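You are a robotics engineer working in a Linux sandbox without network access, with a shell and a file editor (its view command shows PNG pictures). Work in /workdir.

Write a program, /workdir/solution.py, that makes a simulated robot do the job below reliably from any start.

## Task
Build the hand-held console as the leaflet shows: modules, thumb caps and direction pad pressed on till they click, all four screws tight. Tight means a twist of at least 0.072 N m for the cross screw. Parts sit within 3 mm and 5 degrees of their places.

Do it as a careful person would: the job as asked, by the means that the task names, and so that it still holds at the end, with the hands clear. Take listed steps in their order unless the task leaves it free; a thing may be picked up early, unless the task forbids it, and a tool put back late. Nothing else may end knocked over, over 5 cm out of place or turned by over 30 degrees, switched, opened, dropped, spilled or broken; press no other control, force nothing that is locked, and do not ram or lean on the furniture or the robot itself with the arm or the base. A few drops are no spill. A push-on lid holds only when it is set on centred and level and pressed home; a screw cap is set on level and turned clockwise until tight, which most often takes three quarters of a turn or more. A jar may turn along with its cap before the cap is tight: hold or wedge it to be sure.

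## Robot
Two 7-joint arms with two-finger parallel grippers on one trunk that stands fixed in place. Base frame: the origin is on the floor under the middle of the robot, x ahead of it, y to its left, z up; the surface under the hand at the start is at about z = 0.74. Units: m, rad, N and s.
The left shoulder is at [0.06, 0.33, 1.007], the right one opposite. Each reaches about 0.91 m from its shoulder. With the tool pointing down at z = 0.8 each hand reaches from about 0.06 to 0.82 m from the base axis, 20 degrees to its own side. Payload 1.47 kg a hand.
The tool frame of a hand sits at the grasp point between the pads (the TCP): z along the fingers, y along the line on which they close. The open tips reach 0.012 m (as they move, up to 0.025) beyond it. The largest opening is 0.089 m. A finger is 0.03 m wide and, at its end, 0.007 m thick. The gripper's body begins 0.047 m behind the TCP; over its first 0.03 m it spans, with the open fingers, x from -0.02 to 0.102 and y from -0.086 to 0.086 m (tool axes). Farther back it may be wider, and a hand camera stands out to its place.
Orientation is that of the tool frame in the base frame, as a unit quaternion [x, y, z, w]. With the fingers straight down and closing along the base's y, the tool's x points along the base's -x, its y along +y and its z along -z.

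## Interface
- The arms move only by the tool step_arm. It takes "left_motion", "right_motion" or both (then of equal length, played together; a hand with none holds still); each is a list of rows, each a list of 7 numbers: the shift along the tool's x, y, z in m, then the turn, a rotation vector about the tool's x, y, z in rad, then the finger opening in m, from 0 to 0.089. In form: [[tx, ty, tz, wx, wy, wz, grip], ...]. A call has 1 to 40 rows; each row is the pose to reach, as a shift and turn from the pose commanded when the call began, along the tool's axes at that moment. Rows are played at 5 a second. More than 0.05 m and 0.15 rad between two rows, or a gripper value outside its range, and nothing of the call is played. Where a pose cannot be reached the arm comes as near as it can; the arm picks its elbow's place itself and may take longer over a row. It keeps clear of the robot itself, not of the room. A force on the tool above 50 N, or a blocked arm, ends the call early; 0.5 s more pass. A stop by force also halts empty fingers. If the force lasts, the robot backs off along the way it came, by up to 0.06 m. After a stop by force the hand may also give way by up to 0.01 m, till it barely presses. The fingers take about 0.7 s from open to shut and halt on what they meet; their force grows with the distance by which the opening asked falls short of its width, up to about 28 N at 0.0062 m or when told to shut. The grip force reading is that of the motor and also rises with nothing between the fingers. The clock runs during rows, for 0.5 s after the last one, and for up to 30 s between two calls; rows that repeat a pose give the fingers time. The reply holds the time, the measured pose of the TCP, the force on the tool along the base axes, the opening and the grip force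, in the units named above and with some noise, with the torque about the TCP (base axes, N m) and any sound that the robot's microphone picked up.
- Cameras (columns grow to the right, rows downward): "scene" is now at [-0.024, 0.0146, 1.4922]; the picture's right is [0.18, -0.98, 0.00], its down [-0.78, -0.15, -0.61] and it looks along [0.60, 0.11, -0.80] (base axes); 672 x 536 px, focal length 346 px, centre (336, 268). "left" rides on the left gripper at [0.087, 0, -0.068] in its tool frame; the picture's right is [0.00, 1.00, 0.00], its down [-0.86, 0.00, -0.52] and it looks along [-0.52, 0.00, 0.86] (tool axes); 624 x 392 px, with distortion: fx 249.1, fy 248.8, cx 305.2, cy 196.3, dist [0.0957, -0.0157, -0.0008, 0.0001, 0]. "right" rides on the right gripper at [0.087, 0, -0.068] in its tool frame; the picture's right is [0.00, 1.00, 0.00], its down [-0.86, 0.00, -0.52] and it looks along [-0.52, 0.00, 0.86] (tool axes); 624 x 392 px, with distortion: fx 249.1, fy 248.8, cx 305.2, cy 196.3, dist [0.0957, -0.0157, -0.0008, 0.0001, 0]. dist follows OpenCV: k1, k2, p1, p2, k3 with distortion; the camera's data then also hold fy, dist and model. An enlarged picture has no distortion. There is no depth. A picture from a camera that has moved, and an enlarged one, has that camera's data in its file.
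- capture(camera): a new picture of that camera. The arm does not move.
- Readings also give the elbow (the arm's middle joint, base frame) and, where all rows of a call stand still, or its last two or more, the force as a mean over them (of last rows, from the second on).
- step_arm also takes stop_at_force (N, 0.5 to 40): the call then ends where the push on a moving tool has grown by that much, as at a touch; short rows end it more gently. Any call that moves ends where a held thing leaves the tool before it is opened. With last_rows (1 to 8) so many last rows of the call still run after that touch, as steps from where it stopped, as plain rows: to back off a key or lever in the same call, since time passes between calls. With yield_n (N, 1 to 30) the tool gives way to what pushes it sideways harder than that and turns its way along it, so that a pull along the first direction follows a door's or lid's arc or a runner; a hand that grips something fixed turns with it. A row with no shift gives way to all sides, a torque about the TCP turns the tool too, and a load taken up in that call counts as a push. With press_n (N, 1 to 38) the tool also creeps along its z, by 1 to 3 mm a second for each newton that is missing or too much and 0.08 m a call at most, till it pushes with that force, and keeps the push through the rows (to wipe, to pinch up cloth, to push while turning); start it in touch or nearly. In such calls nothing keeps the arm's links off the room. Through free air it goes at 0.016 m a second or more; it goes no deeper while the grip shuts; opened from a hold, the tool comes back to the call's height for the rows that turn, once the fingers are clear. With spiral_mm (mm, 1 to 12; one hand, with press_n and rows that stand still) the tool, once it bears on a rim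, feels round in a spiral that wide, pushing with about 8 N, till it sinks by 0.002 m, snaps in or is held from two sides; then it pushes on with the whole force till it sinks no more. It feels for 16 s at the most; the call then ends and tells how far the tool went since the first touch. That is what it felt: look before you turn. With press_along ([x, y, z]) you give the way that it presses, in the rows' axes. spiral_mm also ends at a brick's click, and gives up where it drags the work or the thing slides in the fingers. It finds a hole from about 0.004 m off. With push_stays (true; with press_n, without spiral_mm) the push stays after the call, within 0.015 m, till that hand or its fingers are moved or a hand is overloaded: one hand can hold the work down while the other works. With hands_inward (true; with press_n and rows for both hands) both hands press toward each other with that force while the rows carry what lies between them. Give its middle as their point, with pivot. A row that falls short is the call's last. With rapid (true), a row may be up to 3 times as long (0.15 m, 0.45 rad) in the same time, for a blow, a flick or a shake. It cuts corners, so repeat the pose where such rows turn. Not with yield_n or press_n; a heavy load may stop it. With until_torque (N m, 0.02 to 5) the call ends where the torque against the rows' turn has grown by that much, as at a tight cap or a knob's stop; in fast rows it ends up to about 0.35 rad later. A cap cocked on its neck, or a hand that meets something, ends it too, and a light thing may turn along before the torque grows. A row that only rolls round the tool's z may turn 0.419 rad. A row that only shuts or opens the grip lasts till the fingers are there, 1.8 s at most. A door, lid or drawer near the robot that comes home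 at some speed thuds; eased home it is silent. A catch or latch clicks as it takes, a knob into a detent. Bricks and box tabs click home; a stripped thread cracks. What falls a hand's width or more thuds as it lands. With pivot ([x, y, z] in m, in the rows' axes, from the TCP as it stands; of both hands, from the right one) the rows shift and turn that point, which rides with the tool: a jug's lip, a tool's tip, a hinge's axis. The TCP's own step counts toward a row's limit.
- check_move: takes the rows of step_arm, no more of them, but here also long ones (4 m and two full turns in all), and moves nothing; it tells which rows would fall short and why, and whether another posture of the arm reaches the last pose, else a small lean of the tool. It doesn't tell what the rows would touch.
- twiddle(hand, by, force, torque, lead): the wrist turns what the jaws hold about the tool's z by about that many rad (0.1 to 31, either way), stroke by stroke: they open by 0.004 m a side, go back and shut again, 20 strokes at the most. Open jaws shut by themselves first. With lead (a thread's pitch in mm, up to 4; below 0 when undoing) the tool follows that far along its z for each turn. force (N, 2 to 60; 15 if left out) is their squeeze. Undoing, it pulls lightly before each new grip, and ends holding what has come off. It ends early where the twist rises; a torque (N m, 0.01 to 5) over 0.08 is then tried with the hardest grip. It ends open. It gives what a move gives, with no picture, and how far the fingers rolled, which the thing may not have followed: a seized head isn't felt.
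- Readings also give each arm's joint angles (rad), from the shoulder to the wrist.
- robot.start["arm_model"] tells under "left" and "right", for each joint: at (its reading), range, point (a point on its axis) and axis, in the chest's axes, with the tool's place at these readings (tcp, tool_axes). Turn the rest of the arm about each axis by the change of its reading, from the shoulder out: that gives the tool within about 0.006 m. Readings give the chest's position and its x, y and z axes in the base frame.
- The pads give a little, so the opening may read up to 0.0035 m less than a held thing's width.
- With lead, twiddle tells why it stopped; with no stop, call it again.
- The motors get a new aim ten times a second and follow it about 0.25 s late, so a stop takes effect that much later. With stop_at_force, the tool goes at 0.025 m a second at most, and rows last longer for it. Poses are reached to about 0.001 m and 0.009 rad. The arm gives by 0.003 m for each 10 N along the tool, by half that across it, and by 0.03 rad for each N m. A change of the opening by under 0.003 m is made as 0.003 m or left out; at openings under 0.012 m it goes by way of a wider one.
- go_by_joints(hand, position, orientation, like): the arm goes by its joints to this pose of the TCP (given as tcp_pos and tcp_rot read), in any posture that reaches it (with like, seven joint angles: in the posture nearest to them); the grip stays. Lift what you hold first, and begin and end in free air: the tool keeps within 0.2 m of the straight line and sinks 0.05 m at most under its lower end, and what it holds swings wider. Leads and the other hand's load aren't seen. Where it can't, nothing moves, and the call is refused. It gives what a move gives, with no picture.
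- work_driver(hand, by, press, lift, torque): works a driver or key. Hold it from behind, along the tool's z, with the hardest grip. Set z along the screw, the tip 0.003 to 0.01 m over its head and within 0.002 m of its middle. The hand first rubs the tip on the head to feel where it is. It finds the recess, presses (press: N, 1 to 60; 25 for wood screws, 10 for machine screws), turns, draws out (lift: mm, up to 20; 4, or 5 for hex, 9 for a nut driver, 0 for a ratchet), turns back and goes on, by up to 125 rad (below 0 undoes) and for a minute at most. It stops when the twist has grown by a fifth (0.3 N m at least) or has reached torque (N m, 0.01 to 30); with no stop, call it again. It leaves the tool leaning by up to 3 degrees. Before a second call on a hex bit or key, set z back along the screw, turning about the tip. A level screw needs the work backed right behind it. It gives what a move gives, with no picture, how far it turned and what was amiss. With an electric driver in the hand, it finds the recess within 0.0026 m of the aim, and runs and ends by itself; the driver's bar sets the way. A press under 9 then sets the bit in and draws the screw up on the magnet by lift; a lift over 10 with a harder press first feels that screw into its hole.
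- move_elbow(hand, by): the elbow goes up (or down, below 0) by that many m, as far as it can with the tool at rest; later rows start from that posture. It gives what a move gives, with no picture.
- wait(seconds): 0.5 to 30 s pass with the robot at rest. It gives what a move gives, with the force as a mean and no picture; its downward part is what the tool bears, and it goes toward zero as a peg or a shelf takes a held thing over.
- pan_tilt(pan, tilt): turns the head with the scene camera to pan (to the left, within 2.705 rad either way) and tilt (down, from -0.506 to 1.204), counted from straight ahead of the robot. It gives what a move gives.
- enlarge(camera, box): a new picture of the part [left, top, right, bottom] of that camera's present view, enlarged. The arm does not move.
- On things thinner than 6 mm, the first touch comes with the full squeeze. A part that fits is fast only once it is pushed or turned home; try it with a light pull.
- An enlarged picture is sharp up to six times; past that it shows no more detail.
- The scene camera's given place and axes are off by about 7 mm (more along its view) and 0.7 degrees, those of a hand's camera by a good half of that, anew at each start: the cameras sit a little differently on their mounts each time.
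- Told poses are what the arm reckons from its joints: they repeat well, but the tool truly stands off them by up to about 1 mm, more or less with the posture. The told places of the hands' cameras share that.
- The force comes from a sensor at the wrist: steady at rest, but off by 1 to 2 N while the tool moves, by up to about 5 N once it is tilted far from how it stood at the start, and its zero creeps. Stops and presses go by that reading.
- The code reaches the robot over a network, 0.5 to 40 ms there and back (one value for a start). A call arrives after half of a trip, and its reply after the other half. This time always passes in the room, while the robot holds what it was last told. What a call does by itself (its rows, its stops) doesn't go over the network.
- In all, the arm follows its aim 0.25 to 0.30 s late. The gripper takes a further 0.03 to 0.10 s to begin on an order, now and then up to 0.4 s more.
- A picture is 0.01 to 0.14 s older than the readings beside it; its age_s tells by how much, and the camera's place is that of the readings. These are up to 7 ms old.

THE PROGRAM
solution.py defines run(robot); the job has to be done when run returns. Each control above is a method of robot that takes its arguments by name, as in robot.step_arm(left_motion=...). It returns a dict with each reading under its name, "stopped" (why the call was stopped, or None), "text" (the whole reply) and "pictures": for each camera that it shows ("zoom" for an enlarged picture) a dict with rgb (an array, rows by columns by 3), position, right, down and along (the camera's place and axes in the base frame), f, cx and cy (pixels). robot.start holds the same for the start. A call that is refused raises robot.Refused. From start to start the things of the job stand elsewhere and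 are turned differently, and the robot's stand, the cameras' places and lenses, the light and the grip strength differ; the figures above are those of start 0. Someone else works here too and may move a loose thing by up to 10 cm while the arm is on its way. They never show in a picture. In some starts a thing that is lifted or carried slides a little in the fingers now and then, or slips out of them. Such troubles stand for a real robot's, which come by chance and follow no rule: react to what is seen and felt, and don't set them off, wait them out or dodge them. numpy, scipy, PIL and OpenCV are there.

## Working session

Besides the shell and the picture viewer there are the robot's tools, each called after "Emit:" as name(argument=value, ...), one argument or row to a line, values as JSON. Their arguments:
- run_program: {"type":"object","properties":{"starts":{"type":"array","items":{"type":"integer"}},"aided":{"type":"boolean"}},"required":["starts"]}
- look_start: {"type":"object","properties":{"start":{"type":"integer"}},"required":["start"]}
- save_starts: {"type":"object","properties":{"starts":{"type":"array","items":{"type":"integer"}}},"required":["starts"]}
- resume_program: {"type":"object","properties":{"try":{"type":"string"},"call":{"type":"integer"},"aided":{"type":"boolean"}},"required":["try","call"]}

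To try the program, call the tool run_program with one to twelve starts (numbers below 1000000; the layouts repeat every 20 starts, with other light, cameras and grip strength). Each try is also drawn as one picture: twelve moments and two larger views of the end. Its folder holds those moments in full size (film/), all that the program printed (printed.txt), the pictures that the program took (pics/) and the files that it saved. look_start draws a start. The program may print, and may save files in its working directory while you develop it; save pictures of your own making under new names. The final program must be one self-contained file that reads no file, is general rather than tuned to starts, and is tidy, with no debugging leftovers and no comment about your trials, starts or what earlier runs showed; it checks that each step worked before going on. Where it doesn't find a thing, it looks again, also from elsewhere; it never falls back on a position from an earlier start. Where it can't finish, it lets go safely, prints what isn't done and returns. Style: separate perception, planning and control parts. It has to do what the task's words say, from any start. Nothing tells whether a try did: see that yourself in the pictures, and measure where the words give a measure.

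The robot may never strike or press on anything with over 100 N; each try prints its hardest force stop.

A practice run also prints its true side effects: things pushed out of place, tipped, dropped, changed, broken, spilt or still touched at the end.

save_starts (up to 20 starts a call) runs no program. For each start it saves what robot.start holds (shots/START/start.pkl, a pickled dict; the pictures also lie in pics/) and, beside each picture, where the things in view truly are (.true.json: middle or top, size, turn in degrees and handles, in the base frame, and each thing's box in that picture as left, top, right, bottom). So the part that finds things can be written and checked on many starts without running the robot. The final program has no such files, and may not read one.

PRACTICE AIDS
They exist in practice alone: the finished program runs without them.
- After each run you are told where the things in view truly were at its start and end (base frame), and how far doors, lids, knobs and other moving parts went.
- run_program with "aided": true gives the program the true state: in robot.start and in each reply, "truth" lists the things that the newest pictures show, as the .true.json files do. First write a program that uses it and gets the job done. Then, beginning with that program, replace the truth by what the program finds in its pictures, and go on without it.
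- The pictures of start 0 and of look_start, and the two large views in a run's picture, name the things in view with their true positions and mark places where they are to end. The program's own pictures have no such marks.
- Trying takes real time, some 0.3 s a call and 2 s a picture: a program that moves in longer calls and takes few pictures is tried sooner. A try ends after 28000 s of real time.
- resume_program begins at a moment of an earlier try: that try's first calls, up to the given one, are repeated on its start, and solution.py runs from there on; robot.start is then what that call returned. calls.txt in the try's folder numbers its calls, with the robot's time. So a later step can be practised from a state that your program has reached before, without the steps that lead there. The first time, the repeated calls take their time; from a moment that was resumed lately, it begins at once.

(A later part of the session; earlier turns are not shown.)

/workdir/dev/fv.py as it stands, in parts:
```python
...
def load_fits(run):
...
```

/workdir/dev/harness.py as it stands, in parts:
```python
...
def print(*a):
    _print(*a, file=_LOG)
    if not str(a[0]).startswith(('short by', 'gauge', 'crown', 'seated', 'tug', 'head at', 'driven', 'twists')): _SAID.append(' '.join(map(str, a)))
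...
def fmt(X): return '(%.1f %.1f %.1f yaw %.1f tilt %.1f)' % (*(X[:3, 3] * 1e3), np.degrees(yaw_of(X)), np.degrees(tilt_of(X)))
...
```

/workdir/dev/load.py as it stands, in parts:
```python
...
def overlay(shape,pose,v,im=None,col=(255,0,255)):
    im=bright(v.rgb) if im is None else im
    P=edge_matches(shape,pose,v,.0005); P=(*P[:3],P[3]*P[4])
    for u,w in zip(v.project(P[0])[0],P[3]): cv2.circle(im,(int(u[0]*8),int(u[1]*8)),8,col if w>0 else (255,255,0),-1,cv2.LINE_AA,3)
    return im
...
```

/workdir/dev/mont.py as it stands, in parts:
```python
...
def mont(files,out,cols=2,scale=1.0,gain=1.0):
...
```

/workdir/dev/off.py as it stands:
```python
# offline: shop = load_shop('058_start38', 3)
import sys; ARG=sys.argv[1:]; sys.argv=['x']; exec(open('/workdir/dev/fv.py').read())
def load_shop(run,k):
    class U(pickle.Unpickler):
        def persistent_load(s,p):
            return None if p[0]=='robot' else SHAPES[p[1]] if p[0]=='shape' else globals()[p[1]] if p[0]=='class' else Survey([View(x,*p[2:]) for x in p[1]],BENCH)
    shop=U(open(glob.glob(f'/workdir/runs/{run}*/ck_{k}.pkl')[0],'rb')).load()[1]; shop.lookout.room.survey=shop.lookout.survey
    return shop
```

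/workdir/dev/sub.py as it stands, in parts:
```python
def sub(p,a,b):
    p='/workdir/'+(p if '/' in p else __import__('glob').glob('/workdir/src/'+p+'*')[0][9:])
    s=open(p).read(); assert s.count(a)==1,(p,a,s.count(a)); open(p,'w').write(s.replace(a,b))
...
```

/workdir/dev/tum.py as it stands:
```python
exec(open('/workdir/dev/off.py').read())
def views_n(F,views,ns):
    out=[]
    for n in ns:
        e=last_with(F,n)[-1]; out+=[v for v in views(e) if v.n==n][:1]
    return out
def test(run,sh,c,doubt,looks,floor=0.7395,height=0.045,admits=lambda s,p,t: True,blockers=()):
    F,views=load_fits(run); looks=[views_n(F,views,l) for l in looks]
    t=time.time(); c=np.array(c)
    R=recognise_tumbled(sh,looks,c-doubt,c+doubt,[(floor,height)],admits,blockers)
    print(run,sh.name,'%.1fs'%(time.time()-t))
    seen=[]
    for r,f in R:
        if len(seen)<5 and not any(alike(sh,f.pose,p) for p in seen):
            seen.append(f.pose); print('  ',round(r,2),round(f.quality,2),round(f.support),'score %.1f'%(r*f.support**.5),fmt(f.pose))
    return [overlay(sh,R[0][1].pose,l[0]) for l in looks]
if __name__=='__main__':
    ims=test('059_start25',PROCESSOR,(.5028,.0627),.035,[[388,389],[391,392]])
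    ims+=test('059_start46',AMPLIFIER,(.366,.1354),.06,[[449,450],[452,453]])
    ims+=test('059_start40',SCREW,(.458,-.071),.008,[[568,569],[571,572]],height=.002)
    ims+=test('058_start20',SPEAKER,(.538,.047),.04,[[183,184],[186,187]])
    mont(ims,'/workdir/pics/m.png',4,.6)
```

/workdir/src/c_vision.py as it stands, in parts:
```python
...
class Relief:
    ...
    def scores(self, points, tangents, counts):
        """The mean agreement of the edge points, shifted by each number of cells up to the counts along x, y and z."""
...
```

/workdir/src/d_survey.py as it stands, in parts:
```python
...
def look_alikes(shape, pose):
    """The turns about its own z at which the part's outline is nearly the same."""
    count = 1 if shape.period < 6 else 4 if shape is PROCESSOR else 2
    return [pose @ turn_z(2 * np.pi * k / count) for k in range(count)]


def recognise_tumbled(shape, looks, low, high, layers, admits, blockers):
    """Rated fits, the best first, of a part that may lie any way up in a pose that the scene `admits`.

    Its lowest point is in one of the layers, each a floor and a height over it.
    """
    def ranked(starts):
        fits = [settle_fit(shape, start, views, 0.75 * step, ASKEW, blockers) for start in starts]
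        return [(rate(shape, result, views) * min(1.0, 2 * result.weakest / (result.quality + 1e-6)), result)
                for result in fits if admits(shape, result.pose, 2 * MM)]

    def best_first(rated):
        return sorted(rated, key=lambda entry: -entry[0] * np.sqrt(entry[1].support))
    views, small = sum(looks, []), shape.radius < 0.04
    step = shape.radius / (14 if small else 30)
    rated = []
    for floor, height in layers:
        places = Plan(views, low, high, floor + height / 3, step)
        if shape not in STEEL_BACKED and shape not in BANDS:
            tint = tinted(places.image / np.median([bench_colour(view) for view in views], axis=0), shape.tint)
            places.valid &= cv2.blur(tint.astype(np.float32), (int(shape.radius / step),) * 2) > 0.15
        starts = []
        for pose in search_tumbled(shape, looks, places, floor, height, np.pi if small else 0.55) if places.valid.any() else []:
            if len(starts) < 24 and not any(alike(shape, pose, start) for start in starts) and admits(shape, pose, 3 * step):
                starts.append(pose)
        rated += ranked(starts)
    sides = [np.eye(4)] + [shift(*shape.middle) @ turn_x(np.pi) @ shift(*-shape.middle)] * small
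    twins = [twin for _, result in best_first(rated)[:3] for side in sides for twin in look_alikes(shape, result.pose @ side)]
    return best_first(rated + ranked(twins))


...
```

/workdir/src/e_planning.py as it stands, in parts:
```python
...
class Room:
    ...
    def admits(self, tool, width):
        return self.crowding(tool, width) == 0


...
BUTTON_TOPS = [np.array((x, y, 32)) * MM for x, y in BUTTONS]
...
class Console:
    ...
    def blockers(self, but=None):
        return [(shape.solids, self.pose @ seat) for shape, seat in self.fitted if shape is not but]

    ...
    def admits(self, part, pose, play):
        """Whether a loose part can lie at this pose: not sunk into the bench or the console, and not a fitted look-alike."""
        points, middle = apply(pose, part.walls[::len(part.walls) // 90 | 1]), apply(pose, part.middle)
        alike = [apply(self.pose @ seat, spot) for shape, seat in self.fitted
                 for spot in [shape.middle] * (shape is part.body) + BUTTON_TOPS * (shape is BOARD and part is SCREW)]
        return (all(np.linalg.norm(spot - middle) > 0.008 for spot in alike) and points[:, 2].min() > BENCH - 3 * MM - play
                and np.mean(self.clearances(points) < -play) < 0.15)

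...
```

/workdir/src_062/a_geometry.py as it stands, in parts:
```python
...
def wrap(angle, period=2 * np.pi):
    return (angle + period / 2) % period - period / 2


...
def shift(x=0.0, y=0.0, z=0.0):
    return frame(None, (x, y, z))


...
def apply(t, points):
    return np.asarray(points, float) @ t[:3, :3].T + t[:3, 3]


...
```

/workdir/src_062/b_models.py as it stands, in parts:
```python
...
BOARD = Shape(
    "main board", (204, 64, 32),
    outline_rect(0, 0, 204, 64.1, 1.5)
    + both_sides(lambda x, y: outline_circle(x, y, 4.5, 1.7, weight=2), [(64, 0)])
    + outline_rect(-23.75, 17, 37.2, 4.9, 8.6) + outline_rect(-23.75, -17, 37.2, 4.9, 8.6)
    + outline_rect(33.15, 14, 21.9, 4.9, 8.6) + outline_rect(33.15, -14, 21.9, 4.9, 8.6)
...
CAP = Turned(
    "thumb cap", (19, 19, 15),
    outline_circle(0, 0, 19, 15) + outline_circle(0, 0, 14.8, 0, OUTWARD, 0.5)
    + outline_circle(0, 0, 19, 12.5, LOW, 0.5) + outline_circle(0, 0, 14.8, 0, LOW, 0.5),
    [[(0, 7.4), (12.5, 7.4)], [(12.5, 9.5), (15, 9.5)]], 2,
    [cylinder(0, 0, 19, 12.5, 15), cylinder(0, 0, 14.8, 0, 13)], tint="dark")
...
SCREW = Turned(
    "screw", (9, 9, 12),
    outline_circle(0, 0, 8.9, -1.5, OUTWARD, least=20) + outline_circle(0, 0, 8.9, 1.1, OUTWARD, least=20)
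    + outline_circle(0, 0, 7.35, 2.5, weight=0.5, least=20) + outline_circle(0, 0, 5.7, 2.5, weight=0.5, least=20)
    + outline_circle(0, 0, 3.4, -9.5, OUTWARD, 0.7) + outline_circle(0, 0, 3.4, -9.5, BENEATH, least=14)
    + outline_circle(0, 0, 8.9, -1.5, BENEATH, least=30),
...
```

```bash
cd /workdir; cat src/c_vision.py; sed -n 1,175p src/b_models.py
```

```text
# ======================================================================== perception: pictures and edges

FEWEST_EDGES = 20
COMPASS = np.arange(12) * np.pi / 12


def disc(diameter):
    size = max(1, int(diameter)) | 1
    return cv2.getStructuringElement(cv2.MORPH_ELLIPSE, (size, size))


class View:
    """One picture without distortion, with the place of its camera."""

    def __init__(self, picture, mount=None, covers=()):
        axes = Rotation.from_matrix(np.c_[picture["right"], picture["down"], picture["along"]]).as_matrix()
        self.told = frame(axes, picture["position"])
        self.mount = np.eye(4) if mount is None else mount
        self.focal = float(picture["f"])
        self.centre = np.array([picture["cx"], picture["cy"]]) - 0.5
        self.rgb = np.asarray(picture["rgb"])
        gain = 120.0 / np.clip(np.percentile(self.rgb, 70), 60, 200)
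        self.image = cv2.GaussianBlur(np.sqrt(self.rgb.astype(np.float32) * np.float32(255 * gain)), (0, 0), 0.9)
        self.covers = list(covers)
        change = np.linalg.norm(self.image[:, 2:] - self.image[:, :-2], axis=2) / 2
        self.grain = float(np.percentile(change, 30))

    @property
    def camera(self):
        return self.told @ self.mount

    @property
    def eye(self):
        return self.camera[:3, 3]

    def project(self, points):
        local = apply(inverse(self.camera), points)
        depth = np.maximum(local[..., 2], 1e-3)
        return local[..., :2] / depth[..., None] * self.focal + self.centre, depth

    def on_plane(self, pixels, height):
        pixels = np.asarray(pixels, float)
        rays = np.concatenate([(pixels - self.centre) / self.focal, np.ones_like(pixels[..., :1])], axis=-1)
        rays = rays @ self.camera[:3, :3].T
        return self.eye + rays * ((height - self.eye[2]) / rays[..., 2:])

    def inside(self, pixels, margin=4):
        rows, columns = self.image.shape[:2]
        return np.all((pixels >= margin) & (pixels <= [columns - 1 - margin, rows - 1 - margin]), axis=-1)

    def sample(self, pixels, image=None):
        pixels = np.asarray(pixels, np.float32)
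        grid = pixels.reshape(pixels.shape[0], -1, 2)
        values = cv2.remap(self.image if image is None else image, grid, None, cv2.INTER_LINEAR,
                           borderMode=cv2.BORDER_REPLICATE)
        return values.reshape(pixels.shape[:-1] + (-1,))

    def masked(self, pixels):
        """Which pixels show the robot's own fingers."""
        if not self.covers:
            return np.zeros(pixels.shape[:-1], bool)
        mask = np.zeros(self.image.shape[:2], np.uint8)
        signs = np.array(list(itertools.product((-1, 1), (-1, 1), (0, 1))))
        for solids, pose in self.covers:
            for x, y, hx, hy, bottom, top, _ in solids:
                corners = [x, y, bottom] + signs * [hx, hy, top - bottom]
                outline = np.clip(self.project(apply(pose, corners))[0], -2e4, 2e4).astype(np.int32)
                cv2.fillConvexPoly(mask, cv2.convexHull(outline), 255)
        return self.sample(pixels, cv2.dilate(mask, np.ones((9, 9), np.uint8)))[..., 0] > 0


class Plan:
    """The pictures redrawn from above on a level plane: rows run along y, columns along x."""

    def __init__(self, views, low, high, height, step):
        self.low, self.step, self.height, self.eye = np.array(low, float), step, height, views[0].eye
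        xs, ys = (np.arange(a, b + step / 2, step) for a, b in zip(low, high))
        self.points = np.stack([*np.meshgrid(xs, ys), np.full((len(ys), len(xs)), height)], axis=-1)
        total = np.zeros(self.points.shape, np.float32)
        weight = np.zeros(self.points.shape[:2], np.float32)
        for view in views:
            pixels, depth = view.project(self.points)
            rows, columns = view.image.shape[:2]
            inward = np.minimum(pixels, [columns - 1, rows - 1] - pixels).min(axis=-1)
            share = np.clip(inward, 0, 40).astype(np.float32)
            if not share.any():
                continue
            spread = 0.45 * step * view.focal / np.median(depth)
            image = cv2.GaussianBlur(view.image, (0, 0), spread) if spread > 0.8 else view.image
            share *= ~view.masked(pixels)
            total += view.sample(pixels, image) * share[..., None]
            weight += share
        self.valid = cv2.erode((weight > 0).astype(np.uint8), np.ones((3, 3), np.uint8)) > 0
        self.image = total / np.maximum(weight, 1e-6)[..., None]

    def cells(self, points):
        cells = np.round((np.asarray(points)[..., :2] - self.low) / self.step).astype(int)
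        return np.clip(cells[..., 1], 0, self.valid.shape[0] - 1), np.clip(cells[..., 0], 0, self.valid.shape[1] - 1)

    def covered_by(self, shape, pose, margin):
        """The cells that a part hides from the camera."""
        mask = np.zeros(self.valid.shape, np.uint8)
        square = np.array(list(itertools.product((-1, 1), (-1, 1))))
        ring = np.array([(np.cos(a), np.sin(a)) for a in np.arange(16) * np.pi / 8])
        for x, y, hx, hy, bottom, top, is_round in shape.solids:
            rim = (ring if is_round else square) * [hx, hy] + [x, y]
            corners = apply(pose, [(*point, z) for point in rim for z in (0, top)])
            corners = self.eye + (corners - self.eye) * ((self.height - self.eye[2]) / (corners[:, 2:] - self.eye[2]))
            cells = np.round((corners[:, :2] - self.low) / self.step).astype(np.int32)
            cv2.fillConvexPoly(mask, cv2.convexHull(cells), 1)
        return cv2.dilate(mask, disc(2 * margin / self.step)) > 0

    def tensor(self):
        gx, gy = (cv2.Sobel(self.image, cv2.CV_32F, *order, scale=0.125) * self.valid[..., None]
                  for order in ((1, 0), (0, 1)))
        return (gx * gx).sum(axis=2), (gy * gy).sum(axis=2), (gx * gy).sum(axis=2)

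    def directions(self):
        """Edge directions as doubled angles, of length 1 at a clear edge and 0 on a plain surface."""
        xx, yy, xy = self.tensor()
        floor = max(2.5, 4 * np.sqrt(np.percentile((xx + yy)[self.valid], 30))) if self.valid.any() else 1.0
        thin = cv2.GaussianBlur(xx + yy, (0, 0), 1.0) * 0.5
        field = np.dstack([xx - yy, 2 * xy]) / (0.5 * (xx + yy) + thin + floor ** 2)[..., None]
        return field[..., 0] + 1j * field[..., 1]


def search(shape, views, low, high, base, step, yaws, count=3):
    """The level poses between two corners at which the shape's edges agree best with the pictures."""
    top = np.flatnonzero(shape.seen == ALWAYS)
    levels = np.round(shape.points[top, 2] / (1.5 * step)).astype(int)
    margin = int(shape.radius / step) + 3
    low, high = np.array(low, float), np.array(high, float)
    fields = {level: Plan(views, low - margin * step, high + margin * step,
                          base + shape.points[top[levels == level], 2].mean(), step).directions()
              for level in set(levels)}
    rows, columns = np.array(next(iter(fields.values())).shape) - 2 * margin
    fields = {level: np.ascontiguousarray(field.astype(np.complex64)) for level, field in fields.items()}
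    weights = shape.weights[top] / shape.weights[top].sum()
    angles = np.arctan2(shape.normals[top, 1], shape.normals[top, 0])
    scores = np.empty((len(yaws), rows, columns), np.float32)
    for score, yaw in zip(scores, yaws):
        cells = np.round(apply(turn_z(yaw), shape.points[top])[:, :2] / step).astype(int) + margin
        total = np.zeros((rows, columns), np.complex64)
        for (i, j), level, factor in zip(cells, levels, weights * np.exp(-2j * (angles + yaw))):
            total += np.complex64(factor) * fields[level][j:j + rows, i:i + columns]
        score[:] = total.real
    found = []
    near = max(2, int(0.25 * shape.size[:2].min() / step))
    for _ in range(count):
        k, j, i = np.unravel_index(np.argmax(scores), scores.shape)
        if scores[k, j, i] <= 0:
            break
        found.append((float(scores[k, j, i]), flat(*(low + step * np.array([i, j])), base, yaws[k])))
        alike = np.abs(wrap(np.array(yaws) - yaws[k], shape.period or 1e-6)) < 0.6
        scores[alike, max(0, j - near):j + near + 1, max(0, i - near):i + near + 1] = -1
    return found


class Relief:
    """A box of space seen from several places: how well each cell agrees with an edge in each of twelve directions."""

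    def __init__(self, looks, low, high, step):
        self.low, self.steps = low, np.array([step, step, 3 * step])
        field = np.array([np.mean([Plan(views, low[:2], high[:2], z, step).directions() for views in looks], axis=0)
                          for z in np.arange(low[2], high[2], 3 * step)])
        self.agreement = [(field * np.exp(-1j * k * np.pi / 6)).real.astype(np.float32) for k in range(12)]

    def scores(self, points, tangents, counts):
        """The mean agreement of the edge points, shifted by each number of cells up to the counts along x, y and z."""
        cells = np.round((points - self.low) / self.steps).astype(int)
        directions = np.round(np.arctan2(tangents[:, 0], -tangents[:, 1]) * 12 / np.pi).astype(int) % 12
        total = np.zeros(counts[::-1], np.float32)
        for (i, j, k), direction in zip(cells.tolist(), directions.tolist()):
            total += self.agreement[direction][k:k + counts[2], j:j + counts[1], i:i + counts[0]]
        return total / len(points)


def attitudes(shape, most_tilt):
    """The part, with its middle at the origin, tipped in all ways up to the given tilt."""
    for tilt in np.arange(0, most_tilt + 0.01, np.pi / 12):
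        count = max(1, round(shape.period * np.sin(tilt) / 0.28))
        for k in range(count):
            yield turn_y(tilt) @ turn_z(shape.period * k / count) @ shift(*-shape.middle)


def seen_from_above(shape, pose):
    """Some of the edge points that show from above: those that run in the main direction, and those that run across it.

    Each group comes as its points, their directions and the weight of all points that it stands for.
    """
    points, tangents, visible = shape.edges(pose, UP)
    visible &= np.abs(tangents[:, 2]) < 0.85
    if len(shape.shields):
        visible &= ~hidden(points, UP, shape.shields, pose)
    doubled = np.exp(2j * np.arctan2(tangents[:, 1], tangents[:, 0]))
    along = (doubled * np.conj(doubled @ (shape.weights * visible))).real > 0
    for group, count in ((along, 30), (~along, 18)):
        weights = np.cumsum(shape.weights * (visible & group))
        chosen = np.searchsorted(weights, (np.arange(count) + 0.5) / count * weights[-1])
        yield points[chosen], tangents[chosen], weights[-1]


def search_tumbled(shape, looks, places, floor, height, most_tilt):
    """For each way in which the part may be turned, the pose that agrees best with the pictures; the best first.

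    Its middle is over a valid cell of the plan `places`, and it lies up to `height` over the floor.
    """
    step, margin = places.step, 1.1 * shape.radius + 0.5 * shape.size[2]
    counts = (*places.valid.shape[::-1], int(height / (3 * step)) + 2)
    relief = Relief(looks, np.r_[places.low - margin, floor - 3 * step],
                    np.r_[places.points[-1, -1, :2] + margin, floor + height + 2 * margin + 9 * step], step)
    found = []
    for attitude in attitudes(shape, most_tilt):
        points, tangents, amounts = zip(*seen_from_above(shape, attitude))
        corner = shift(*places.low, floor - apply(attitude, shape.walls)[:, 2].min())
        for yaw in np.linspace(0, 2 * np.pi, int(np.pi * shape.radius / step), endpoint=False):
            turned = corner @ turn_z(yaw)
            along, across = (relief.scores(apply(turned, at), ways @ turned[:3, :3].T, counts) for at, ways in zip(points, tangents))
            scores = np.minimum(across + (along - across) * (amounts[0] / sum(amounts)), 2 * across + 0.1) * places.valid
            best = np.unravel_index(np.argmax(scores), scores.shape)
            found.append((scores[best] * sum(amounts) ** 0.25, shift(*best[::-1] * relief.steps) @ turned @ attitude))
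    return [pose for _, pose in sorted(found, key=lambda entry: -entry[0])]


def edge_matches(shape, pose, view, reach, blockers=()):
    """Looks across each visible edge point for the edge in the picture.

    Returns the points, the direction in which a point's shift changes its miss, the misses, the points' weights
    and how clearly an edge shows at each, from 0 to 1.
    """
    points, tangents, visible = shape.edges(pose, view.eye)
    pixels, depth = view.project(points)
    visible = visible & view.inside(pixels)
    for solids, place in [(shape.shields, pose), *view.covers, *blockers]:
        if visible.any() and len(solids):
            visible[visible] = ~hidden(points[visible], view.eye, solids, place)
    if not visible.any():
        return np.zeros((0, 3)), np.zeros((0, 3)), np.zeros(0), np.zeros(0), np.zeros(0)
    points, pixels, depth = points[visible], pixels[visible], depth[visible]
    along = unit(view.project(points + 1e-4 * tangents[visible])[0] - pixels)
    across = np.c_[-along[:, 1], along[:, 0]]
    span = max(2, int(np.ceil(reach * view.focal / np.median(depth))))
    steps = np.arange(-span - 1, span + 2)
    grid = (pixels[:, None, None] + steps[:, None, None] * across[:, None, None]
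            + np.array([-2.0, 0.0, 2.0])[:, None] * along[:, None, None])
    strip = view.sample(grid)
    profile = strip.mean(axis=2)
    lengthwise = np.linalg.norm(strip[:, 2:-2, 2] - strip[:, 2:-2, 0], axis=2) / 4
    change = np.linalg.norm(profile[:, 2:] - profile[:, :-2], axis=2) / 2
    before, peak, after = change[:, :-2], change[:, 1:-1], change[:, 2:]
    floor = max(1.2, 1.8 * view.grain)
    crest = (peak >= before) & (peak >= after) & (lengthwise < 0.45 * peak)
    merit = np.sqrt(peak) * np.exp(-0.8 * (steps[2:-2] / span) ** 2) * crest
    best = np.arange(len(points)), np.argmax(merit, axis=1)
    bend = np.minimum(before[best] - 2 * peak[best] + after[best], -1e-6)
    offset = steps[2:-2][best[1]] + np.clip(0.5 * (before[best] - after[best]) / bend, -0.5, 0.5)
    clear = (merit[best] > 0) * np.clip(peak[best] / floor - 1, 0, 1)
    slope = np.c_[across, -np.sum(across * (pixels - view.centre), axis=1) / view.focal]
    return points, slope @ view.camera[:3, :3].T, offset * depth / view.focal, shape.weights[visible], clear


class Fit:
    """A fitted pose and its covariance. Of the expected edges, the share `quality` and the amount `support` agree with it,
    and the share `weakest` of those that run in the direction in which the fewest do."""

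    def __init__(self, pose, covariance, quality, support, weakest):
        self.pose, self.covariance, self.quality, self.support, self.weakest = pose, covariance, quality, support, weakest


def fit(shape, pose, views, spread, reaches, blockers=()):
    """Moves the shape onto its edges. `spread` is the doubt about the pose, along and about its own axes."""
    def matches(within):
        return map(np.concatenate, zip(*(edge_matches(shape, pose, view, within, blockers) for view in views)))
    start, stiffness = pose, 1 / np.array(spread, float) ** 2
    pixel = min(np.linalg.norm(view.eye - pose[:3, 3]) / view.focal for view in views)
    for reach in reaches:
        points, slopes, misses, weights, clear = matches(reach)
        slopes, arms = slopes @ pose[:3, :3], apply(inverse(pose), points)
        jacobian = np.c_[slopes, np.cross(arms, slopes)]
        scale = max(reach / 3, 0.6 * pixel)
        gone, change = untwist(inverse(start) @ pose), np.zeros(6)
        for _ in range(6):
            robust = weights * clear / (1 + ((misses - jacobian @ change) / scale) ** 2) / (2 * scale) ** 2
            normal = (jacobian.T * robust) @ jacobian + np.diag(stiffness)
            change = np.linalg.solve(normal, (jacobian.T * robust) @ misses - stiffness * gone)
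        pose = pose @ twist(change)
    tolerance = max(0.3 * MM, 1.0 * pixel)
    _, slopes, misses, weights, clear = matches(1.5 * tolerance)
    agreeing = weights * clear * (np.abs(misses) < tolerance)
    facing = (unit(slopes[:, :2]) @ [np.cos(COMPASS), np.sin(COMPASS)]) ** 6
    return Fit(pose, np.linalg.inv(normal), agreeing.sum() / max(weights.sum(), FEWEST_EDGES), agreeing.sum(),
               (agreeing @ facing / (weights @ facing + 1)).min())


def camera_mount(sightings):
    """How a hand's camera truly sits against its told place, from fits of one still part seen from many sides.

    A sighting is the told camera frame, the mount assumed so far and the fit. Returns the mount, the part's
    pose and how far each sighting is left from it.
    """
    told = [sighting[0] for sighting in sightings]
    seen = [inverse(camera @ mount) @ result.pose for camera, mount, result in sightings]
    posture = np.diag([0.3 * MM] * 3 + [0.0015] * 3) ** 2
    weights = [np.linalg.cholesky(np.linalg.inv(result.covariance + posture)).T for _, _, result in sightings]
    start = sightings[0][2].pose

    def gaps(unknown):
        part = start @ twist(unknown[6:])
        return [untwist(inverse(camera @ twist(unknown[:6]) @ local) @ part) for camera, local in zip(told, seen)]

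    def misses(unknown):
        scaled = [weight @ gap for weight, gap in zip(weights, gaps(unknown))]
        return np.concatenate([*scaled, unknown[:6] / ([0.005] * 3 + [0.008] * 3)])

    unknown = least_squares(misses, np.zeros(12), x_scale=0.001, loss="soft_l1").x
    return twist(unknown[:6]), start @ twist(unknown[6:]), [np.linalg.norm(gap[:3]) for gap in gaps(unknown)]


def head_mount(landmarks):
    """How the head camera truly sits. A landmark is its told frame, a point in its own axes and that point's true place."""
    def misses(unknown):
        gaps = [np.cross(unit(seen), apply(inverse(told @ twist(unknown)), place)) / 0.002 for told, seen, place in landmarks]
        return np.concatenate([*(gap / (1 + gap @ gap / 4) ** 0.25 for gap in gaps), unknown / ([0.007] * 3 + [0.01] * 3)])
    return twist(least_squares(misses, np.zeros(6), x_scale=0.001).x)

# ======================================================================== part models
# A part's frame has its origin in the middle of its underside. In the finished console x points to
# the player's right and y away from the player.

# An edge shows always, where its outside or its inside faces the camera, from low down on, or only from beneath.
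ALWAYS, OUTWARD, INWARD, LOW, BENEATH = 0, 1, -1, 2, 3


def outline_line(a, b, z, seen=ALWAYS, weight=1.0):
    """Points on a level edge from a to b, whose outside lies to the right."""
    a, b = np.array(a, float), np.array(b, float)
    length = np.linalg.norm(b - a)
    count = int(np.clip(length / 2.0, 2, 26))
    margin = min(0.25, 1.5 / length)
    along = unit(b - a)
    return [(*(a + s * (b - a)), z, along[1], -along[0], seen, weight)
            for s in np.linspace(margin, 1 - margin, count)]


def outline_polygon(corners, z, seen=ALWAYS, weight=1.0):
    return [point for a, b in zip(corners, corners[1:] + corners[:1])
            for point in outline_line(a, b, z, seen, weight)]


def outline_rect(x, y, length, width, z, seen=ALWAYS, weight=1.0):
    corners = [(x + sx * length / 2, y + sy * width / 2) for sx, sy in ((-1, -1), (1, -1), (1, 1), (-1, 1))]
    return outline_polygon(corners, z, seen, weight)


def outline_circle(x, y, diameter, z, seen=ALWAYS, weight=1.0, least=10):
    angles = np.linspace(0, 2 * np.pi, int(np.clip(diameter * 1.6, least, 40)), endpoint=False)
    return [(x + diameter / 2 * np.cos(a), y + diameter / 2 * np.sin(a), z, np.cos(a), np.sin(a), seen, weight)
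            for a in angles]


def outline_cross(length, width, z, ends, seen=ALWAYS):
    a, b = width / 2, length / 2
    return [point for k in range(4)
            for start, end, height in (((a, -a), (b, -a), z), ((b, -a), (b, a), ends), ((b, a), (a, a), z))
            for point in outline_line(*apply(turn_z(k * np.pi / 2), [(*start, 0), (*end, 0)])[:, :2], height, seen)]


def cutout(outline, *measures, top=28, bottom=25):
    """The rims of an opening in a plate. Where the opening's wall is in sight, its lower rim is the clear one."""
    return outline(*measures, top, ALWAYS, 0.3) + outline(*measures, top, OUTWARD) + outline(*measures, bottom, INWARD)


def box(x, y, length, width, bottom, top):
    return x, y, length / 2, width / 2, bottom, top, 0


def cylinder(x, y, diameter, bottom, top):
    return x, y, diameter / 2, diameter / 2, bottom, top, 1


def both_sides(make, places):
    return [item for x, y in places for side in (-1, 1) for item in make(side * x, y)]


def walls_of(solids, spacing):
    """Points on the upright faces of the solids."""
    points = []
    for x, y, hx, hy, bottom, top, is_round in solids:
        if is_round:
            rim = [(hx * np.cos(a), hx * np.sin(a)) for a in np.arange(48) * np.pi / 24]
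        else:
            xs, ys = (np.linspace(-half, half, int(2 * half / spacing) + 2) for half in (hx, hy))
            rim = [*itertools.product(xs, (-hy, hy)), *itertools.product((-hx, hx), ys)]
        points += [(x + u, y + v, z) for u, v in rim for z in np.linspace(bottom, top, int((top - bottom) / spacing) + 2)]
    return np.array(points)


class Shape:
    """The visible edges and the solid blocks of a part, with what helps to recognise it.

    `body` is the shape that is fitted in free space, and `own` its pose in this one's frame.
    """

    def __init__(self, name, size, edges, solids, period=2 * np.pi, tint=None, rests=(0,), hides_edges=True):
        edges = np.array(edges, float)
        self.name = name
        self.size = np.array(size) * MM
        self.radius = float(np.hypot(*self.size[:2]) / 2)
        self.points = edges[:, :3] * MM
        self.normals = np.c_[edges[:, 3:5], np.zeros(len(edges))]
        self.tangents = np.cross(UP, self.normals)
        self.seen = edges[:, 5]
        self.weights = edges[:, 6]
        self.solids = np.array(solids, float) * ([MM] * 6 + [1])
        self.walls = walls_of(self.solids, max(1.5 * MM, self.radius / 15))
        self.hull = self.walls[ConvexHull(self.walls).vertices]
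        self.middle = (self.walls.min(axis=0) + self.walls.max(axis=0)) / 2
        self.shields = self.solids if hides_edges else []
        self.period = period
        self.tint = tint
        self.rests = np.array(rests) * MM
        self.body, self.own = self, np.eye(4)

    def edges(self, pose, eye):
        """Edge points and their directions in the base frame, and which of them face the eye."""
        points = apply(pose, self.points)
        sight = unit(eye - points) @ pose[:3, :3]
        visible = np.select([self.seen == ALWAYS, self.seen == LOW, self.seen == BENEATH],
                            [True, sight[:, 2] < 0.55, sight[:, 2] < -0.7],
                            np.sum(sight * self.normals, axis=1) * self.seen > 0.2)
        return points, self.tangents @ pose[:3, :3].T, visible


class Turned(Shape):
    """A round thing about its own z. Its flanks, given as heights and radii, show as outlines from any side."""

    def __init__(self, name, size, rims, flanks, spacing, solids, period=0, tint=None):
        super().__init__(name, size, rims, solids, period, tint)
        self.flanks = np.array([(z, r0 + (z - z0) * (r1 - r0) / (z1 - z0), (r1 - r0) / (z1 - z0))
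                                for flank in flanks for (z0, r0), (z1, r1) in zip(flank, flank[1:])
                                for z in np.arange(z0 + min(spacing, z1 - z0) / 2, z1, spacing)]) * [MM, MM, 1]
        self.weights = np.r_[self.weights, np.ones(2 * len(self.flanks))]

    def edges(self, pose, eye):
        points, tangents, visible = super().edges(pose, eye)
        x, y, z = apply(inverse(pose), eye)
        heights, radii, slopes = np.tile(self.flanks, (2, 1)).T
        grazing = (radii + slopes * (z - heights)) / max(np.hypot(x, y), 1e-6)
        angles = np.arctan2(y, x) + np.repeat((-1, 1), len(self.flanks)) * np.arccos(np.clip(grazing, -1, 1))
        outward = np.c_[np.cos(angles), np.sin(angles), np.zeros(len(angles))]
        return (np.r_[points, apply(pose, outward * radii[:, None] + heights[:, None] * UP)],
                np.r_[tangents, unit(UP + slopes[:, None] * outward) @ pose[:3, :3].T],
                np.r_[visible, np.abs(grazing) < 0.95])


SCREW_HOLES = [(sx * 110.65, sy * 45.65) for sx, sy in ((-1, -1), (1, 1), (1, -1), (-1, 1))]
CORNERS = [(110.65, -45.65), (110.65, 45.65)]
STUDS = [(94, -22), (94, 30), (20, -22), (20, 33)]
SCREEN_POSTS = list(itertools.product((-47.5, 47.5), (-26.5, 26.5)))
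BUTTONS = [(86, -8.4), (86, -23.6), (78.4, -16), (93.6, -16)]

BACK = Shape(
    "back shell", (240, 110, 39),
    outline_rect(0, 0, 240.2, 110.1, 14) + outline_rect(0, 0, 234.1, 104.1, 13.8)
    + both_sides(lambda x, y: outline_rect(x, y, 5.2, 5.2, 39.1, weight=2), CORNERS)
    + both_sides(lambda x, y: outline_circle(x, y, 6.85, 13), STUDS)
    + both_sides(lambda x, y: outline_circle(x, y, 32, 6.6, weight=0.3), [(57.5, -31)])
    + outline_rect(0, 7, 64.6, 40, 7, weight=0.3),
    [box(0, 0, 240, 110, 0, 3), box(0, -53.5, 240, 3, 0, 14), box(0, 53.5, 240, 3, 0, 14),
     box(-118.5, 0, 3, 110, 0, 14), box(118.5, 0, 3, 110, 0, 14)]
    + both_sides(lambda x, y: [box(x, y, 12, 12, 0, 39)], CORNERS)
    + both_sides(lambda x, y: [cylinder(x, y, 7, 0, 13)], STUDS + [(64, 4)]),
    tint="pale")

BOARD = Shape(
    "main board", (204, 64, 32),
    outline_rect(0, 0, 204, 64.1, 1.5)
    + both_sides(lambda x, y: outline_circle(x, y, 4.5, 1.7, weight=2), [(64, 0)])
    + outline_rect(-23.75, 17, 37.2, 4.9, 8.6) + outline_rect(-23.75, -17, 37.2, 4.9, 8.6)
    + outline_rect(33.15, 14, 21.9, 4.9, 8.6) + outline_rect(33.15, -14, 21.9, 4.9, 8.6)
    + outline_rect(7.95, 0, 13.9, 25.8, 11.1)
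    + both_sides(lambda x, y: outline_rect(x, y, 15.9, 15.7, 13.6), [(86, 19)])
    + outline_circle(-86, -16, 18.1, 10.1) + outline_circle(-86, -16, 10, 22.1)
    + outline_circle(86, -16, 28.6, 1.7, OUTWARD)
    + [point for x, y in BUTTONS for point in outline_circle(x, y, 8.5, 32.1)],
    [box(0, 0, 204, 64, 0, 1.6), box(7.95, 0, 14, 26, 1.6, 11), cylinder(86, -16, 28.6, 1.6, 28),
     cylinder(-86, -16, 18, 1.6, 10), cylinder(-86, -16, 10, 1.6, 22)]
    + [box(x, side * y, length, 4.9, 1.6, 8.6) for x, y, length in ((-23.75, 17, 37.2), (33.15, 14, 21.9))
       for side in (-1, 1)]
    + [cylinder(x, y, 8.5, 28, 32) for x, y in BUTTONS]
    + both_sides(lambda x, y: [box(x, y, 16, 16, 1.6, 13.6), cylinder(x, y, 4, 13, 31)], [(86, 19)])
    + [box(x, y, 9, 9, 1.6, 24.5) for x, y in SCREEN_POSTS],
    tint="green", rests=(14, 0))

FRONT = Shape(
    "front shell", (240, 110, 28),
    outline_rect(0, 0, 240.2, 109.9, 28) + cutout(outline_rect, 0, 4, 94.2, 54.1)
    + both_sides(lambda x, y: cutout(outline_circle, x, y, 31), [(86, -12)])
    + both_sides(lambda x, y: cutout(outline_circle, x, y, 21.7), [(86, 23)])
```

```bash
cd /workdir; sed -n 175,313p src/b_models.py; cat > dev/capx.py <<'E'
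exec(open('/workdir/dev/tum.py').read().split("if __name__")[0])
shop=load_shop('069_start53',18); C=shop.console
F,views=load_fits('069_start53'); looks=[views_n(F,views,l) for l in [[2085],[2087],[2089]]]
c=np.array([.3565,.0165])
for bl,ad in ((C.blockers(),C.admits),((),lambda *a:True)):
    R=recognise_tumbled(CAP,looks,c-.006,c+.006,[(.7395,.045)],ad,bl)
    for r,f in R[:6]: print(round(r,2),round(f.quality,2),round(f.weakest,2),round(f.support),fmt(f.pose),apply(f.pose,CAP.middle)*1e3, C.admits(CAP,f.pose,.002))
    print()
mont([overlay(CAP,R[0][1].pose,l[0]) for l in looks],'/workdir/pics/m.png',3,.7)
E
python3 dev/capx.py
```

```text
    + both_sides(lambda x, y: cutout(outline_circle, x, y, 21.7), [(86, 23)])
    + both_sides(lambda x, y: outline_circle(x, y, 5.5, 28.2, weight=2), CORNERS),
    [box(0, -39, 240, 32, 0, 28), box(0, 43, 240, 24, 0, 28), box(-83.5, 0, 73, 110, 0, 28),
     box(83.5, 0, 73, 110, 0, 28)],
    tint="teal", hides_edges=False)

SCREEN = Shape(
    "screen", (100, 58, 6),
    outline_rect(0, 0, 99.2, 57.4, 6.1) + outline_rect(0, 0, 99.8, 58, 0, OUTWARD, 0.5),
    [box(0, 0, 100, 58, 0, 6)], period=np.pi, tint="dark", rests=(14, 0))

BATTERY = Shape(
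    "battery", (60, 36, 9.4),
    outline_rect(0, 0, 58, 34.8, 9.4) + outline_rect(0, 0, 59.9, 36, 0, OUTWARD, 0.5)
    + outline_line((-21.6, -17), (-21.6, 17), 9.4, weight=0.5) + outline_rect(0, 0, 59.9, 36, 0, LOW),
    [box(0, 0, 60, 36, 0, 9)], tint="yellow")

SPEAKER = Turned(
    "speaker", (28, 28, 8.6),
    outline_circle(0, 0, 27.9, 8.6) + outline_circle(0, 0, 24.8, 8.6, weight=0.5) + outline_circle(0, 0, 27.9, 0.8, LOW),
    [[(1, 14), (8, 14)]], 3.5, [cylinder(0, 0, 28, 0, 8.6)], tint="dark")

PROCESSOR = Shape(
    "processor module", (40, 40, 15),
    outline_rect(0, 0, 40, 40, 7.6) + outline_rect(0, -17.6, 10.1, 3.15, 7.7, weight=2) + outline_rect(0, 0, 40, 40, 6, LOW)
    + [point for fin in np.linspace(-9.475, 9.475, 6) for x in (fin - 0.525, fin + 0.525)
       for point in outline_line((x, -10), (x, 10), 14.6, weight=0.3)],
    [box(0, 0, 40, 40, 6, 7.6), box(0, 0, 20, 20, 7.6, 14.6), box(0, -17, 35, 0.9, 0, 6), box(0, 17, 35, 0.9, 0, 6)],
    tint="blue")

AMPLIFIER = Shape(
    "amplifier module", (24, 34, 15),
    outline_rect(0, 0, 24, 34, 7.6) + outline_rect(0, -14.6, 10.1, 3.15, 7.7, weight=2) + outline_rect(0, 0, 24, 34, 6, LOW)
    + both_sides(lambda x, y: outline_circle(x, y, 6.9, 14.4), [(4.4, 3)]),
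    [box(0, 0, 24, 34, 6, 7.6), box(0, -14, 19, 0.9, 0, 6), box(0, 14, 19, 0.9, 0, 6)]
    + both_sides(lambda x, y: [cylinder(x, y, 6.9, 7.6, 14.4)], [(4.4, 3)]),
    tint="red")

CAP = Turned(
    "thumb cap", (19, 19, 15),
    outline_circle(0, 0, 19, 15) + outline_circle(0, 0, 14.8, 0, OUTWARD, 0.5)
    + outline_circle(0, 0, 19, 12.5, LOW, 0.5) + outline_circle(0, 0, 14.8, 0, LOW, 0.5),
    [[(0, 7.4), (12.5, 7.4)], [(12.5, 9.5), (15, 9.5)]], 2,
    [cylinder(0, 0, 19, 12.5, 15), cylinder(0, 0, 14.8, 0, 13)], tint="dark")

PAD = Turned(
    "direction pad", (27, 27, 14),
    outline_cross(27, 8.6, 14, 13.4) + outline_cross(27, 8.6, 7, 7, LOW) + outline_circle(0, 0, 17.5, 0, LOW),
    [[(0, 8.75), (7, 8.75)]], 3.5, [box(0, 0, 27, 8.6, 7, 13.6), box(0, 0, 8.6, 27, 7, 13.6), cylinder(0, 0, 17.5, 0, 7)],
    period=np.pi / 2, tint="orange")

LEAFLET_LEAN = np.radians(28)
LEAFLET = Shape(
    "leaflet", (60, 420, 260),
    [point for y in (-210, -105, 0, 105) for point in outline_line((0, y), (0, y + 105), 0)]
    + [(z * np.tan(LEAFLET_LEAN), side * 210, z, 0, side, ALWAYS, 4) for z in (6, 12, 18, 24) for side in (-1, 1)],
    [box(75, 0, 150, 430, 0, 300)])


class Lying(Shape):
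    """A round thing at rest on the bench, seen from above: a level shape whose x runs from its tip to its back."""

    def __init__(self, turned, own, size, solids, tint):
        points, tangents, visible = turned.edges(own, UP)
        visible &= ~hidden(points, UP, turned.solids, own)
        rows = [(*point / MM, *unit(np.cross(tangent, UP))[:2], ALWAYS, 1)
                for point, tangent in zip(points[visible], tangents[visible])]
        super().__init__(turned.name, size, rows, solids, tint=tint)
        self.body, self.own = turned, own
        self.walls, self.hull, self.middle = (apply(own, points) for points in (turned.walls, turned.hull, turned.middle))


def finger_reach(width):
    """How far the finger tips stand beyond the TCP at this opening."""
    return float(np.sqrt(0.055 ** 2 - (width / 2 - 0.009) ** 2) - 0.030)


def gripper_solids(width):
    """The fingers and their links in the tool frame."""
    half, tip = width / 2 / MM, finger_reach(width) / MM
    solids = [solid for side in (-1, 1) for solid in (
        box(0, side * (half + 3.5), 31, 8, tip - 38, tip + 0.5),
        box(0, side * (half + 10.5), 19, 8, tip - 48, tip - 8.5),
        box(0, side * (half / 2 + 28), 30, half + 50, -50, tip - 42))]
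    return np.array(solids, float) * ([MM] * 6 + [1])


def hidden(points, eye, solids, pose, inset=0.4 * MM):
    """Which points lie behind one of the solids, seen from the eye."""
    local = inverse(pose)
    start = apply(local, points)[:, None]
    ray = apply(local, eye) - start
    ray = np.where(np.abs(ray) < 1e-9, 1e-9, ray)
    centre = np.c_[solids[:, :2], solids[:, 4:6].mean(axis=1)]
    half = np.c_[solids[:, 2:4], (solids[:, 5] - solids[:, 4]) / 2] - inset
    ends = np.sort([(centre - half - start) / ray, (centre + half - start) / ray], axis=0)
    enter, leave = np.maximum(ends[0].max(axis=2), 0), np.minimum(ends[1].min(axis=2), 1)
    offset, level = (start - centre)[..., :2], ray[..., :2]
    nearest = np.clip(-(offset * level).sum(axis=2) / (level ** 2).sum(axis=2), enter, leave)
    through_round = np.linalg.norm(offset + nearest[..., None] * level, axis=2) < half[:, 0]
    return ((enter < leave) & ((solids[:, 6] == 0) | through_round)).any(axis=1)


def clearances(points, solids, pose):
    """The distance from each point to the solids; below zero inside."""
    local = apply(inverse(pose), points)[:, None]
    side = np.abs(local[..., :2] - solids[:, :2])
    gap_box = side - solids[:, 2:4]
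    gap_box = np.linalg.norm(np.maximum(gap_box, 0), axis=2) + np.minimum(gap_box.max(axis=2), 0)
    gap = np.where(solids[:, 6] > 0, np.linalg.norm(side, axis=2) - solids[:, 2], gap_box)
    rise = np.maximum(local[..., 2] - solids[:, 5], solids[:, 4] - local[..., 2])
    return (np.hypot(np.maximum(gap, 0), np.maximum(rise, 0)) + np.minimum(np.maximum(gap, rise), 0)).min(axis=1)


SCREW_TIP, SCREW_TOP = -9.5 * MM, 2.5 * MM
SCREW = Turned(
    "screw", (9, 9, 12),
    outline_circle(0, 0, 8.9, -1.5, OUTWARD, least=20) + outline_circle(0, 0, 8.9, 1.1, OUTWARD, least=20)
    + outline_circle(0, 0, 7.35, 2.5, weight=0.5, least=20) + outline_circle(0, 0, 5.7, 2.5, weight=0.5, least=20)
    + outline_circle(0, 0, 3.4, -9.5, OUTWARD, 0.7) + outline_circle(0, 0, 3.4, -9.5, BENEATH, least=14)
    + outline_circle(0, 0, 8.9, -1.5, BENEATH, least=30),
    [[(-8.4, 2.35), (-2.8, 2.35)], [(-1.55, 4.45), (1.2, 4.45)]], 0.75,
    [cylinder(0, 0, 8.8, -1.5, 2.2), cylinder(0, 0, 4.7, -9, -1.5)], tint="metal")
LYING_SCREW = Lying(SCREW, shift(z=4.74 * MM) @ turn_y(np.radians(71.3)), (20, 9, 9), [box(-3.5, 0, 13, 9, 0, 9)],
                    "metal")

DRIVER_TIP = -103.3 * MM
BLADE_RIM = outline_circle(0, 0, 6, -87.7, OUTWARD, 3, least=20)
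BLADE_FLANKS = [[(-103, 1.2), (-101.5, 2.4), (-99, 2.9), (-88, 2.9)], [(-87, 3), (-6, 3)]]
HANDLE_FLANK = [(0, 10), (1.5, 11.8), (4.5, 13), (9, 13.1), (15, 12.3), (23, 12.5), (30, 13.8), (40, 15.5), (50, 16.2),
                (86, 16.5), (92, 16.2), (96, 15), (99, 12.3), (101, 8.5)]
DRIVER_SOLIDS = [cylinder(0, 0, 5.6, -98, 0), cylinder(0, 0, 23.6, 2, 36), cylinder(0, 0, 29.5, 38, 93)]
BLADE = Turned("blade", (6, 6, 103), BLADE_RIM, BLADE_FLANKS, 2.5, DRIVER_SOLIDS)
DRIVER = Turned(
    "screwdriver", (33, 33, 205),
    BLADE_RIM + outline_circle(0, 0, 24.6, 23.4, OUTWARD) + outline_circle(0, 0, 32, 85.7, OUTWARD),
    BLADE_FLANKS + [HANDLE_FLANK], 2.5, DRIVER_SOLIDS)
LYING_DRIVER = Lying(DRIVER, shift(z=11.3 * MM) @ turn_y(np.radians(86.3)), (205, 33, 32),
                     [box(-52, 0, 100, 6, 0, 14), box(50, 0, 104, 32, 0, 31)], "yellow")
0.68 0.68 0.63 116 (360.0 25.7 787.1 yaw -115.4 tilt 77.4) [358.07  18.69 788.77] True
0.41 0.41 0.27 66 (359.6 24.0 787.0 yaw -108.8 tilt 56.7) [357.79  18.01 791.09] True
0.41 0.41 0.27 66 (359.6 24.0 786.9 yaw -108.7 tilt 56.7) [357.78  18.   791.06] True
0.36 0.36 0.18 61 (355.6 10.8 790.2 yaw -112.4 tilt 108.9) [357.65  17.6  787.81] True
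0.36 0.36 0.18 61 (355.6 10.8 790.2 yaw -112.4 tilt 108.9) [357.64  17.6  787.8 ] True
0.35 0.35 0.27 61 (359.0 22.6 797.6 yaw 88.7 tilt 142.4) [357.86  18.14 791.67] True

0.51 0.51 0.41 94 (360.3 26.6 786.8 yaw -107.4 tilt 85.4) [358.31  19.4  787.37] False
0.5 0.5 0.41 94 (360.3 26.6 786.8 yaw -107.4 tilt 85.4) [358.32  19.41 787.38] False
0.41 0.41 0.27 66 (359.6 24.0 787.0 yaw -108.8 tilt 56.7) [357.79  18.01 791.09] True
0.41 0.41 0.27 66 (359.6 24.0 786.9 yaw -108.7 tilt 56.7) [357.78  18.   791.06] True
0.38 0.38 0.32 67 (354.4 14.9 792.1 yaw -63.0 tilt 152.9) [353.63  18.2  785.39] False
0.38 0.38 0.26 66 (354.8 14.9 791.3 yaw -62.9 tilt 151.8) [353.59  18.21 784.74] False
```

```bash
cd /workdir; cat dev/sub.py; python3 - <<'E'
exec(open('dev/sub.py').read())
sub('d_','''    twins = [twin for _, result in best_first(rated)[:3] for side in sides for twin in look_alikes(shape, result.pose @ side)]
    return best_first(rated + ranked(twins))
''','''    rated += ranked(twin for _, result in best_first(rated)[:3] for side in sides
                    for twin in look_alikes(shape, result.pose @ side))
    rocks = [shift(*shape.middle) @ turn(angle) @ shift(*-shape.middle) for turn in (turn_x, turn_y) for angle in (-0.2, 0.2)]
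    return best_first(rated + ranked(result.pose @ rock for _, result in best_first(rated)[:2 * small] for rock in rocks))
''')
sub('e_','''        alike = [apply(self.pose @ seat, spot) for shape, seat in self.fitted
                 for spot in [shape.middle] * (shape is part.body) + BUTTON_TOPS * (shape is BOARD and part is SCREW)]
        return (all(np.linalg.norm(spot - middle) > 0.008 for spot in alike)''','''        taken = [apply(self.pose @ seat, spot) for shape, seat in self.fitted
                 for spot in [shape.middle] * (shape is part.body) + BUTTON_TOPS * (shape is BOARD and part is SCREW)]
        return (all(np.linalg.norm(spot - middle) > 0.008 for spot in taken)''')
sub('c_','''        alike = np.abs(wrap(np.array(yaws) - yaws[k], shape.period or 1e-6)) < 0.6
        scores[alike,''','''        same_turn = np.abs(wrap(np.array(yaws) - yaws[k], shape.period or 1e-6)) < 0.6
        scores[same_turn,''')
E
grep -n "alike" src/*.py; ./mk m15; python3 dev/capx.py; python3 dev/tum.py
```

```text
def sub(p,a,b):
    p='/workdir/'+(p if '/' in p else __import__('glob').glob('/workdir/src/'+p+'*')[0][9:])
    s=open(p).read(); assert s.count(a)==1,(p,a,s.count(a)); open(p,'w').write(s.replace(a,b))
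def between(p,a,b,new):
    p='/workdir/'+(p if '/' in p else __import__('glob').glob('/workdir/src/'+p+'*')[0][9:])
    s=open(p).read(); assert s.count(a)==1,(p,a,s.count(a)); i=s.index(a); j=s.index(b,i+1) if b else len(s); open(p,'w').write(s[:i]+new+s[j:])
src/d_survey.py:121:def alike(shape, a, b):
src/d_survey.py:127:def look_alikes(shape, pose):
src/d_survey.py:155:            if len(starts) < 24 and not any(alike(shape, pose, start) for start in starts) and admits(shape, pose, 3 * step):
src/d_survey.py:160:                    for twin in look_alikes(shape, result.pose @ side))
src/d_survey.py:204:    fits = [settle_fit(shape, turned, views, doubt, leaning_of(shape)) for turned in look_alikes(shape, pose)]
src/e_planning.py:430:        """Whether a loose part can lie at this pose: not sunk into the bench or the console, and not a fitted look-alike."""
src/e_planning.py:537:        alike = [apart(tool, failed) < 0.015 and abs(tool[:3, 1] @ failed[:3, 1]) > 0.9 for failed in self.failed_grasps]
src/e_planning.py:538:        return cost + 2 * sum(alike)
0.68 0.68 0.62 117 (360.0 25.8 787.2 yaw -115.9 tilt 77.8) [358.08  18.74 788.79] True
0.68 0.68 0.63 116 (360.0 25.7 787.1 yaw -115.4 tilt 77.4) [358.07  18.69 788.77] True
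0.54 0.54 0.48 96 (359.9 25.4 787.8 yaw -110.5 tilt 73.5) [358.    18.44 789.98] True
0.52 0.52 0.43 89 (360.0 25.5 785.6 yaw -110.5 tilt 65.1) [358.17  18.9  788.71] True
0.48 0.48 0.38 82 (360.0 26.0 788.3 yaw -128.8 tilt 85.1) [358.1   18.78 788.9 ] True
0.42 0.42 0.31 67 (359.4 24.0 787.2 yaw -108.6 tilt 56.3) [358.02  17.88 791.35] True

0.52 0.52 0.4 98 (360.3 26.6 786.8 yaw -107.3 tilt 85.5) [358.32  19.41 787.39] False
0.52 0.52 0.42 97 (360.3 26.6 786.8 yaw -107.4 tilt 85.5) [358.32  19.41 787.39] False
0.51 0.51 0.41 94 (360.3 26.6 786.8 yaw -107.4 tilt 85.4) [358.31  19.4  787.37] False
0.5 0.5 0.41 94 (360.3 26.6 786.8 yaw -107.4 tilt 85.4) [358.32  19.41 787.38] False
0.49 0.49 0.41 91 (360.5 26.6 786.7 yaw -107.5 tilt 85.4) [358.3   19.44 787.28] False
0.5 0.5 0.41 86 (360.0 25.4 785.5 yaw -106.0 tilt 65.0) [358.18  18.89 788.65] True

059_start25 processor module 5.4s
   0.8 0.8 418 score 16.4 (504.9 61.5 765.6 yaw -36.6 tilt 39.3)
   0.65 0.65 320 score 11.6 (504.7 61.2 765.9 yaw 143.6 tilt 37.4)
   0.58 0.58 251 score 9.2 (509.8 68.5 776.5 yaw -126.8 tilt 140.7)
   0.58 0.58 251 score 9.2 (509.8 68.5 776.5 yaw 53.2 tilt 140.7)
   0.53 0.53 199 score 7.5 (509.8 68.5 776.4 yaw -36.3 tilt 140.7)
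059_start46 amplifier module 10.2s
   0.56 0.56 159 score 7.1 (421.9 137.0 759.4 yaw -80.4 tilt 164.7)
   0.59 0.59 142 score 7.0 (425.3 135.8 745.5 yaw 100.6 tilt 10.8)
   0.52 0.52 151 score 6.4 (422.0 135.8 759.7 yaw 101.6 tilt 168.2)
   0.39 0.39 98 score 3.8 (425.6 135.6 744.8 yaw -80.0 tilt 4.9)
   0.26 0.28 109 score 2.8 (408.2 120.2 756.3 yaw 73.3 tilt 70.7)
059_start40 screw 1.1s
   1.0 1.0 132 score 11.5 (458.2 -71.6 741.0 yaw -20.9 tilt 179.6)
   0.55 0.55 89 score 5.2 (458.2 -71.6 742.7 yaw 79.1 tilt 143.8)
   0.53 0.53 84 score 4.9 (457.6 -71.7 745.4 yaw 71.1 tilt 149.3)
   0.52 0.52 81 score 4.7 (458.4 -71.6 742.0 yaw 138.3 tilt 154.6)
   0.52 0.52 81 score 4.6 (458.1 -70.8 744.9 yaw -105.2 tilt 154.4)
058_start20 speaker 1.9s
   0.72 0.72 179 score 9.7 (540.0 67.7 752.1 yaw -98.5 tilt 169.3)
   0.67 0.67 167 score 8.6 (541.5 69.5 753.0 yaw -147.4 tilt 164.1)
   0.5 0.5 130 score 5.7 (542.4 72.5 745.1 yaw -71.2 tilt 170.7)
   0.33 0.33 86 score 3.0 (535.7 63.0 767.7 yaw -171.4 tilt 136.9)
   0.18 0.58 145 score 2.2 (541.0 68.8 742.9 yaw -74.9 tilt 9.0)
```

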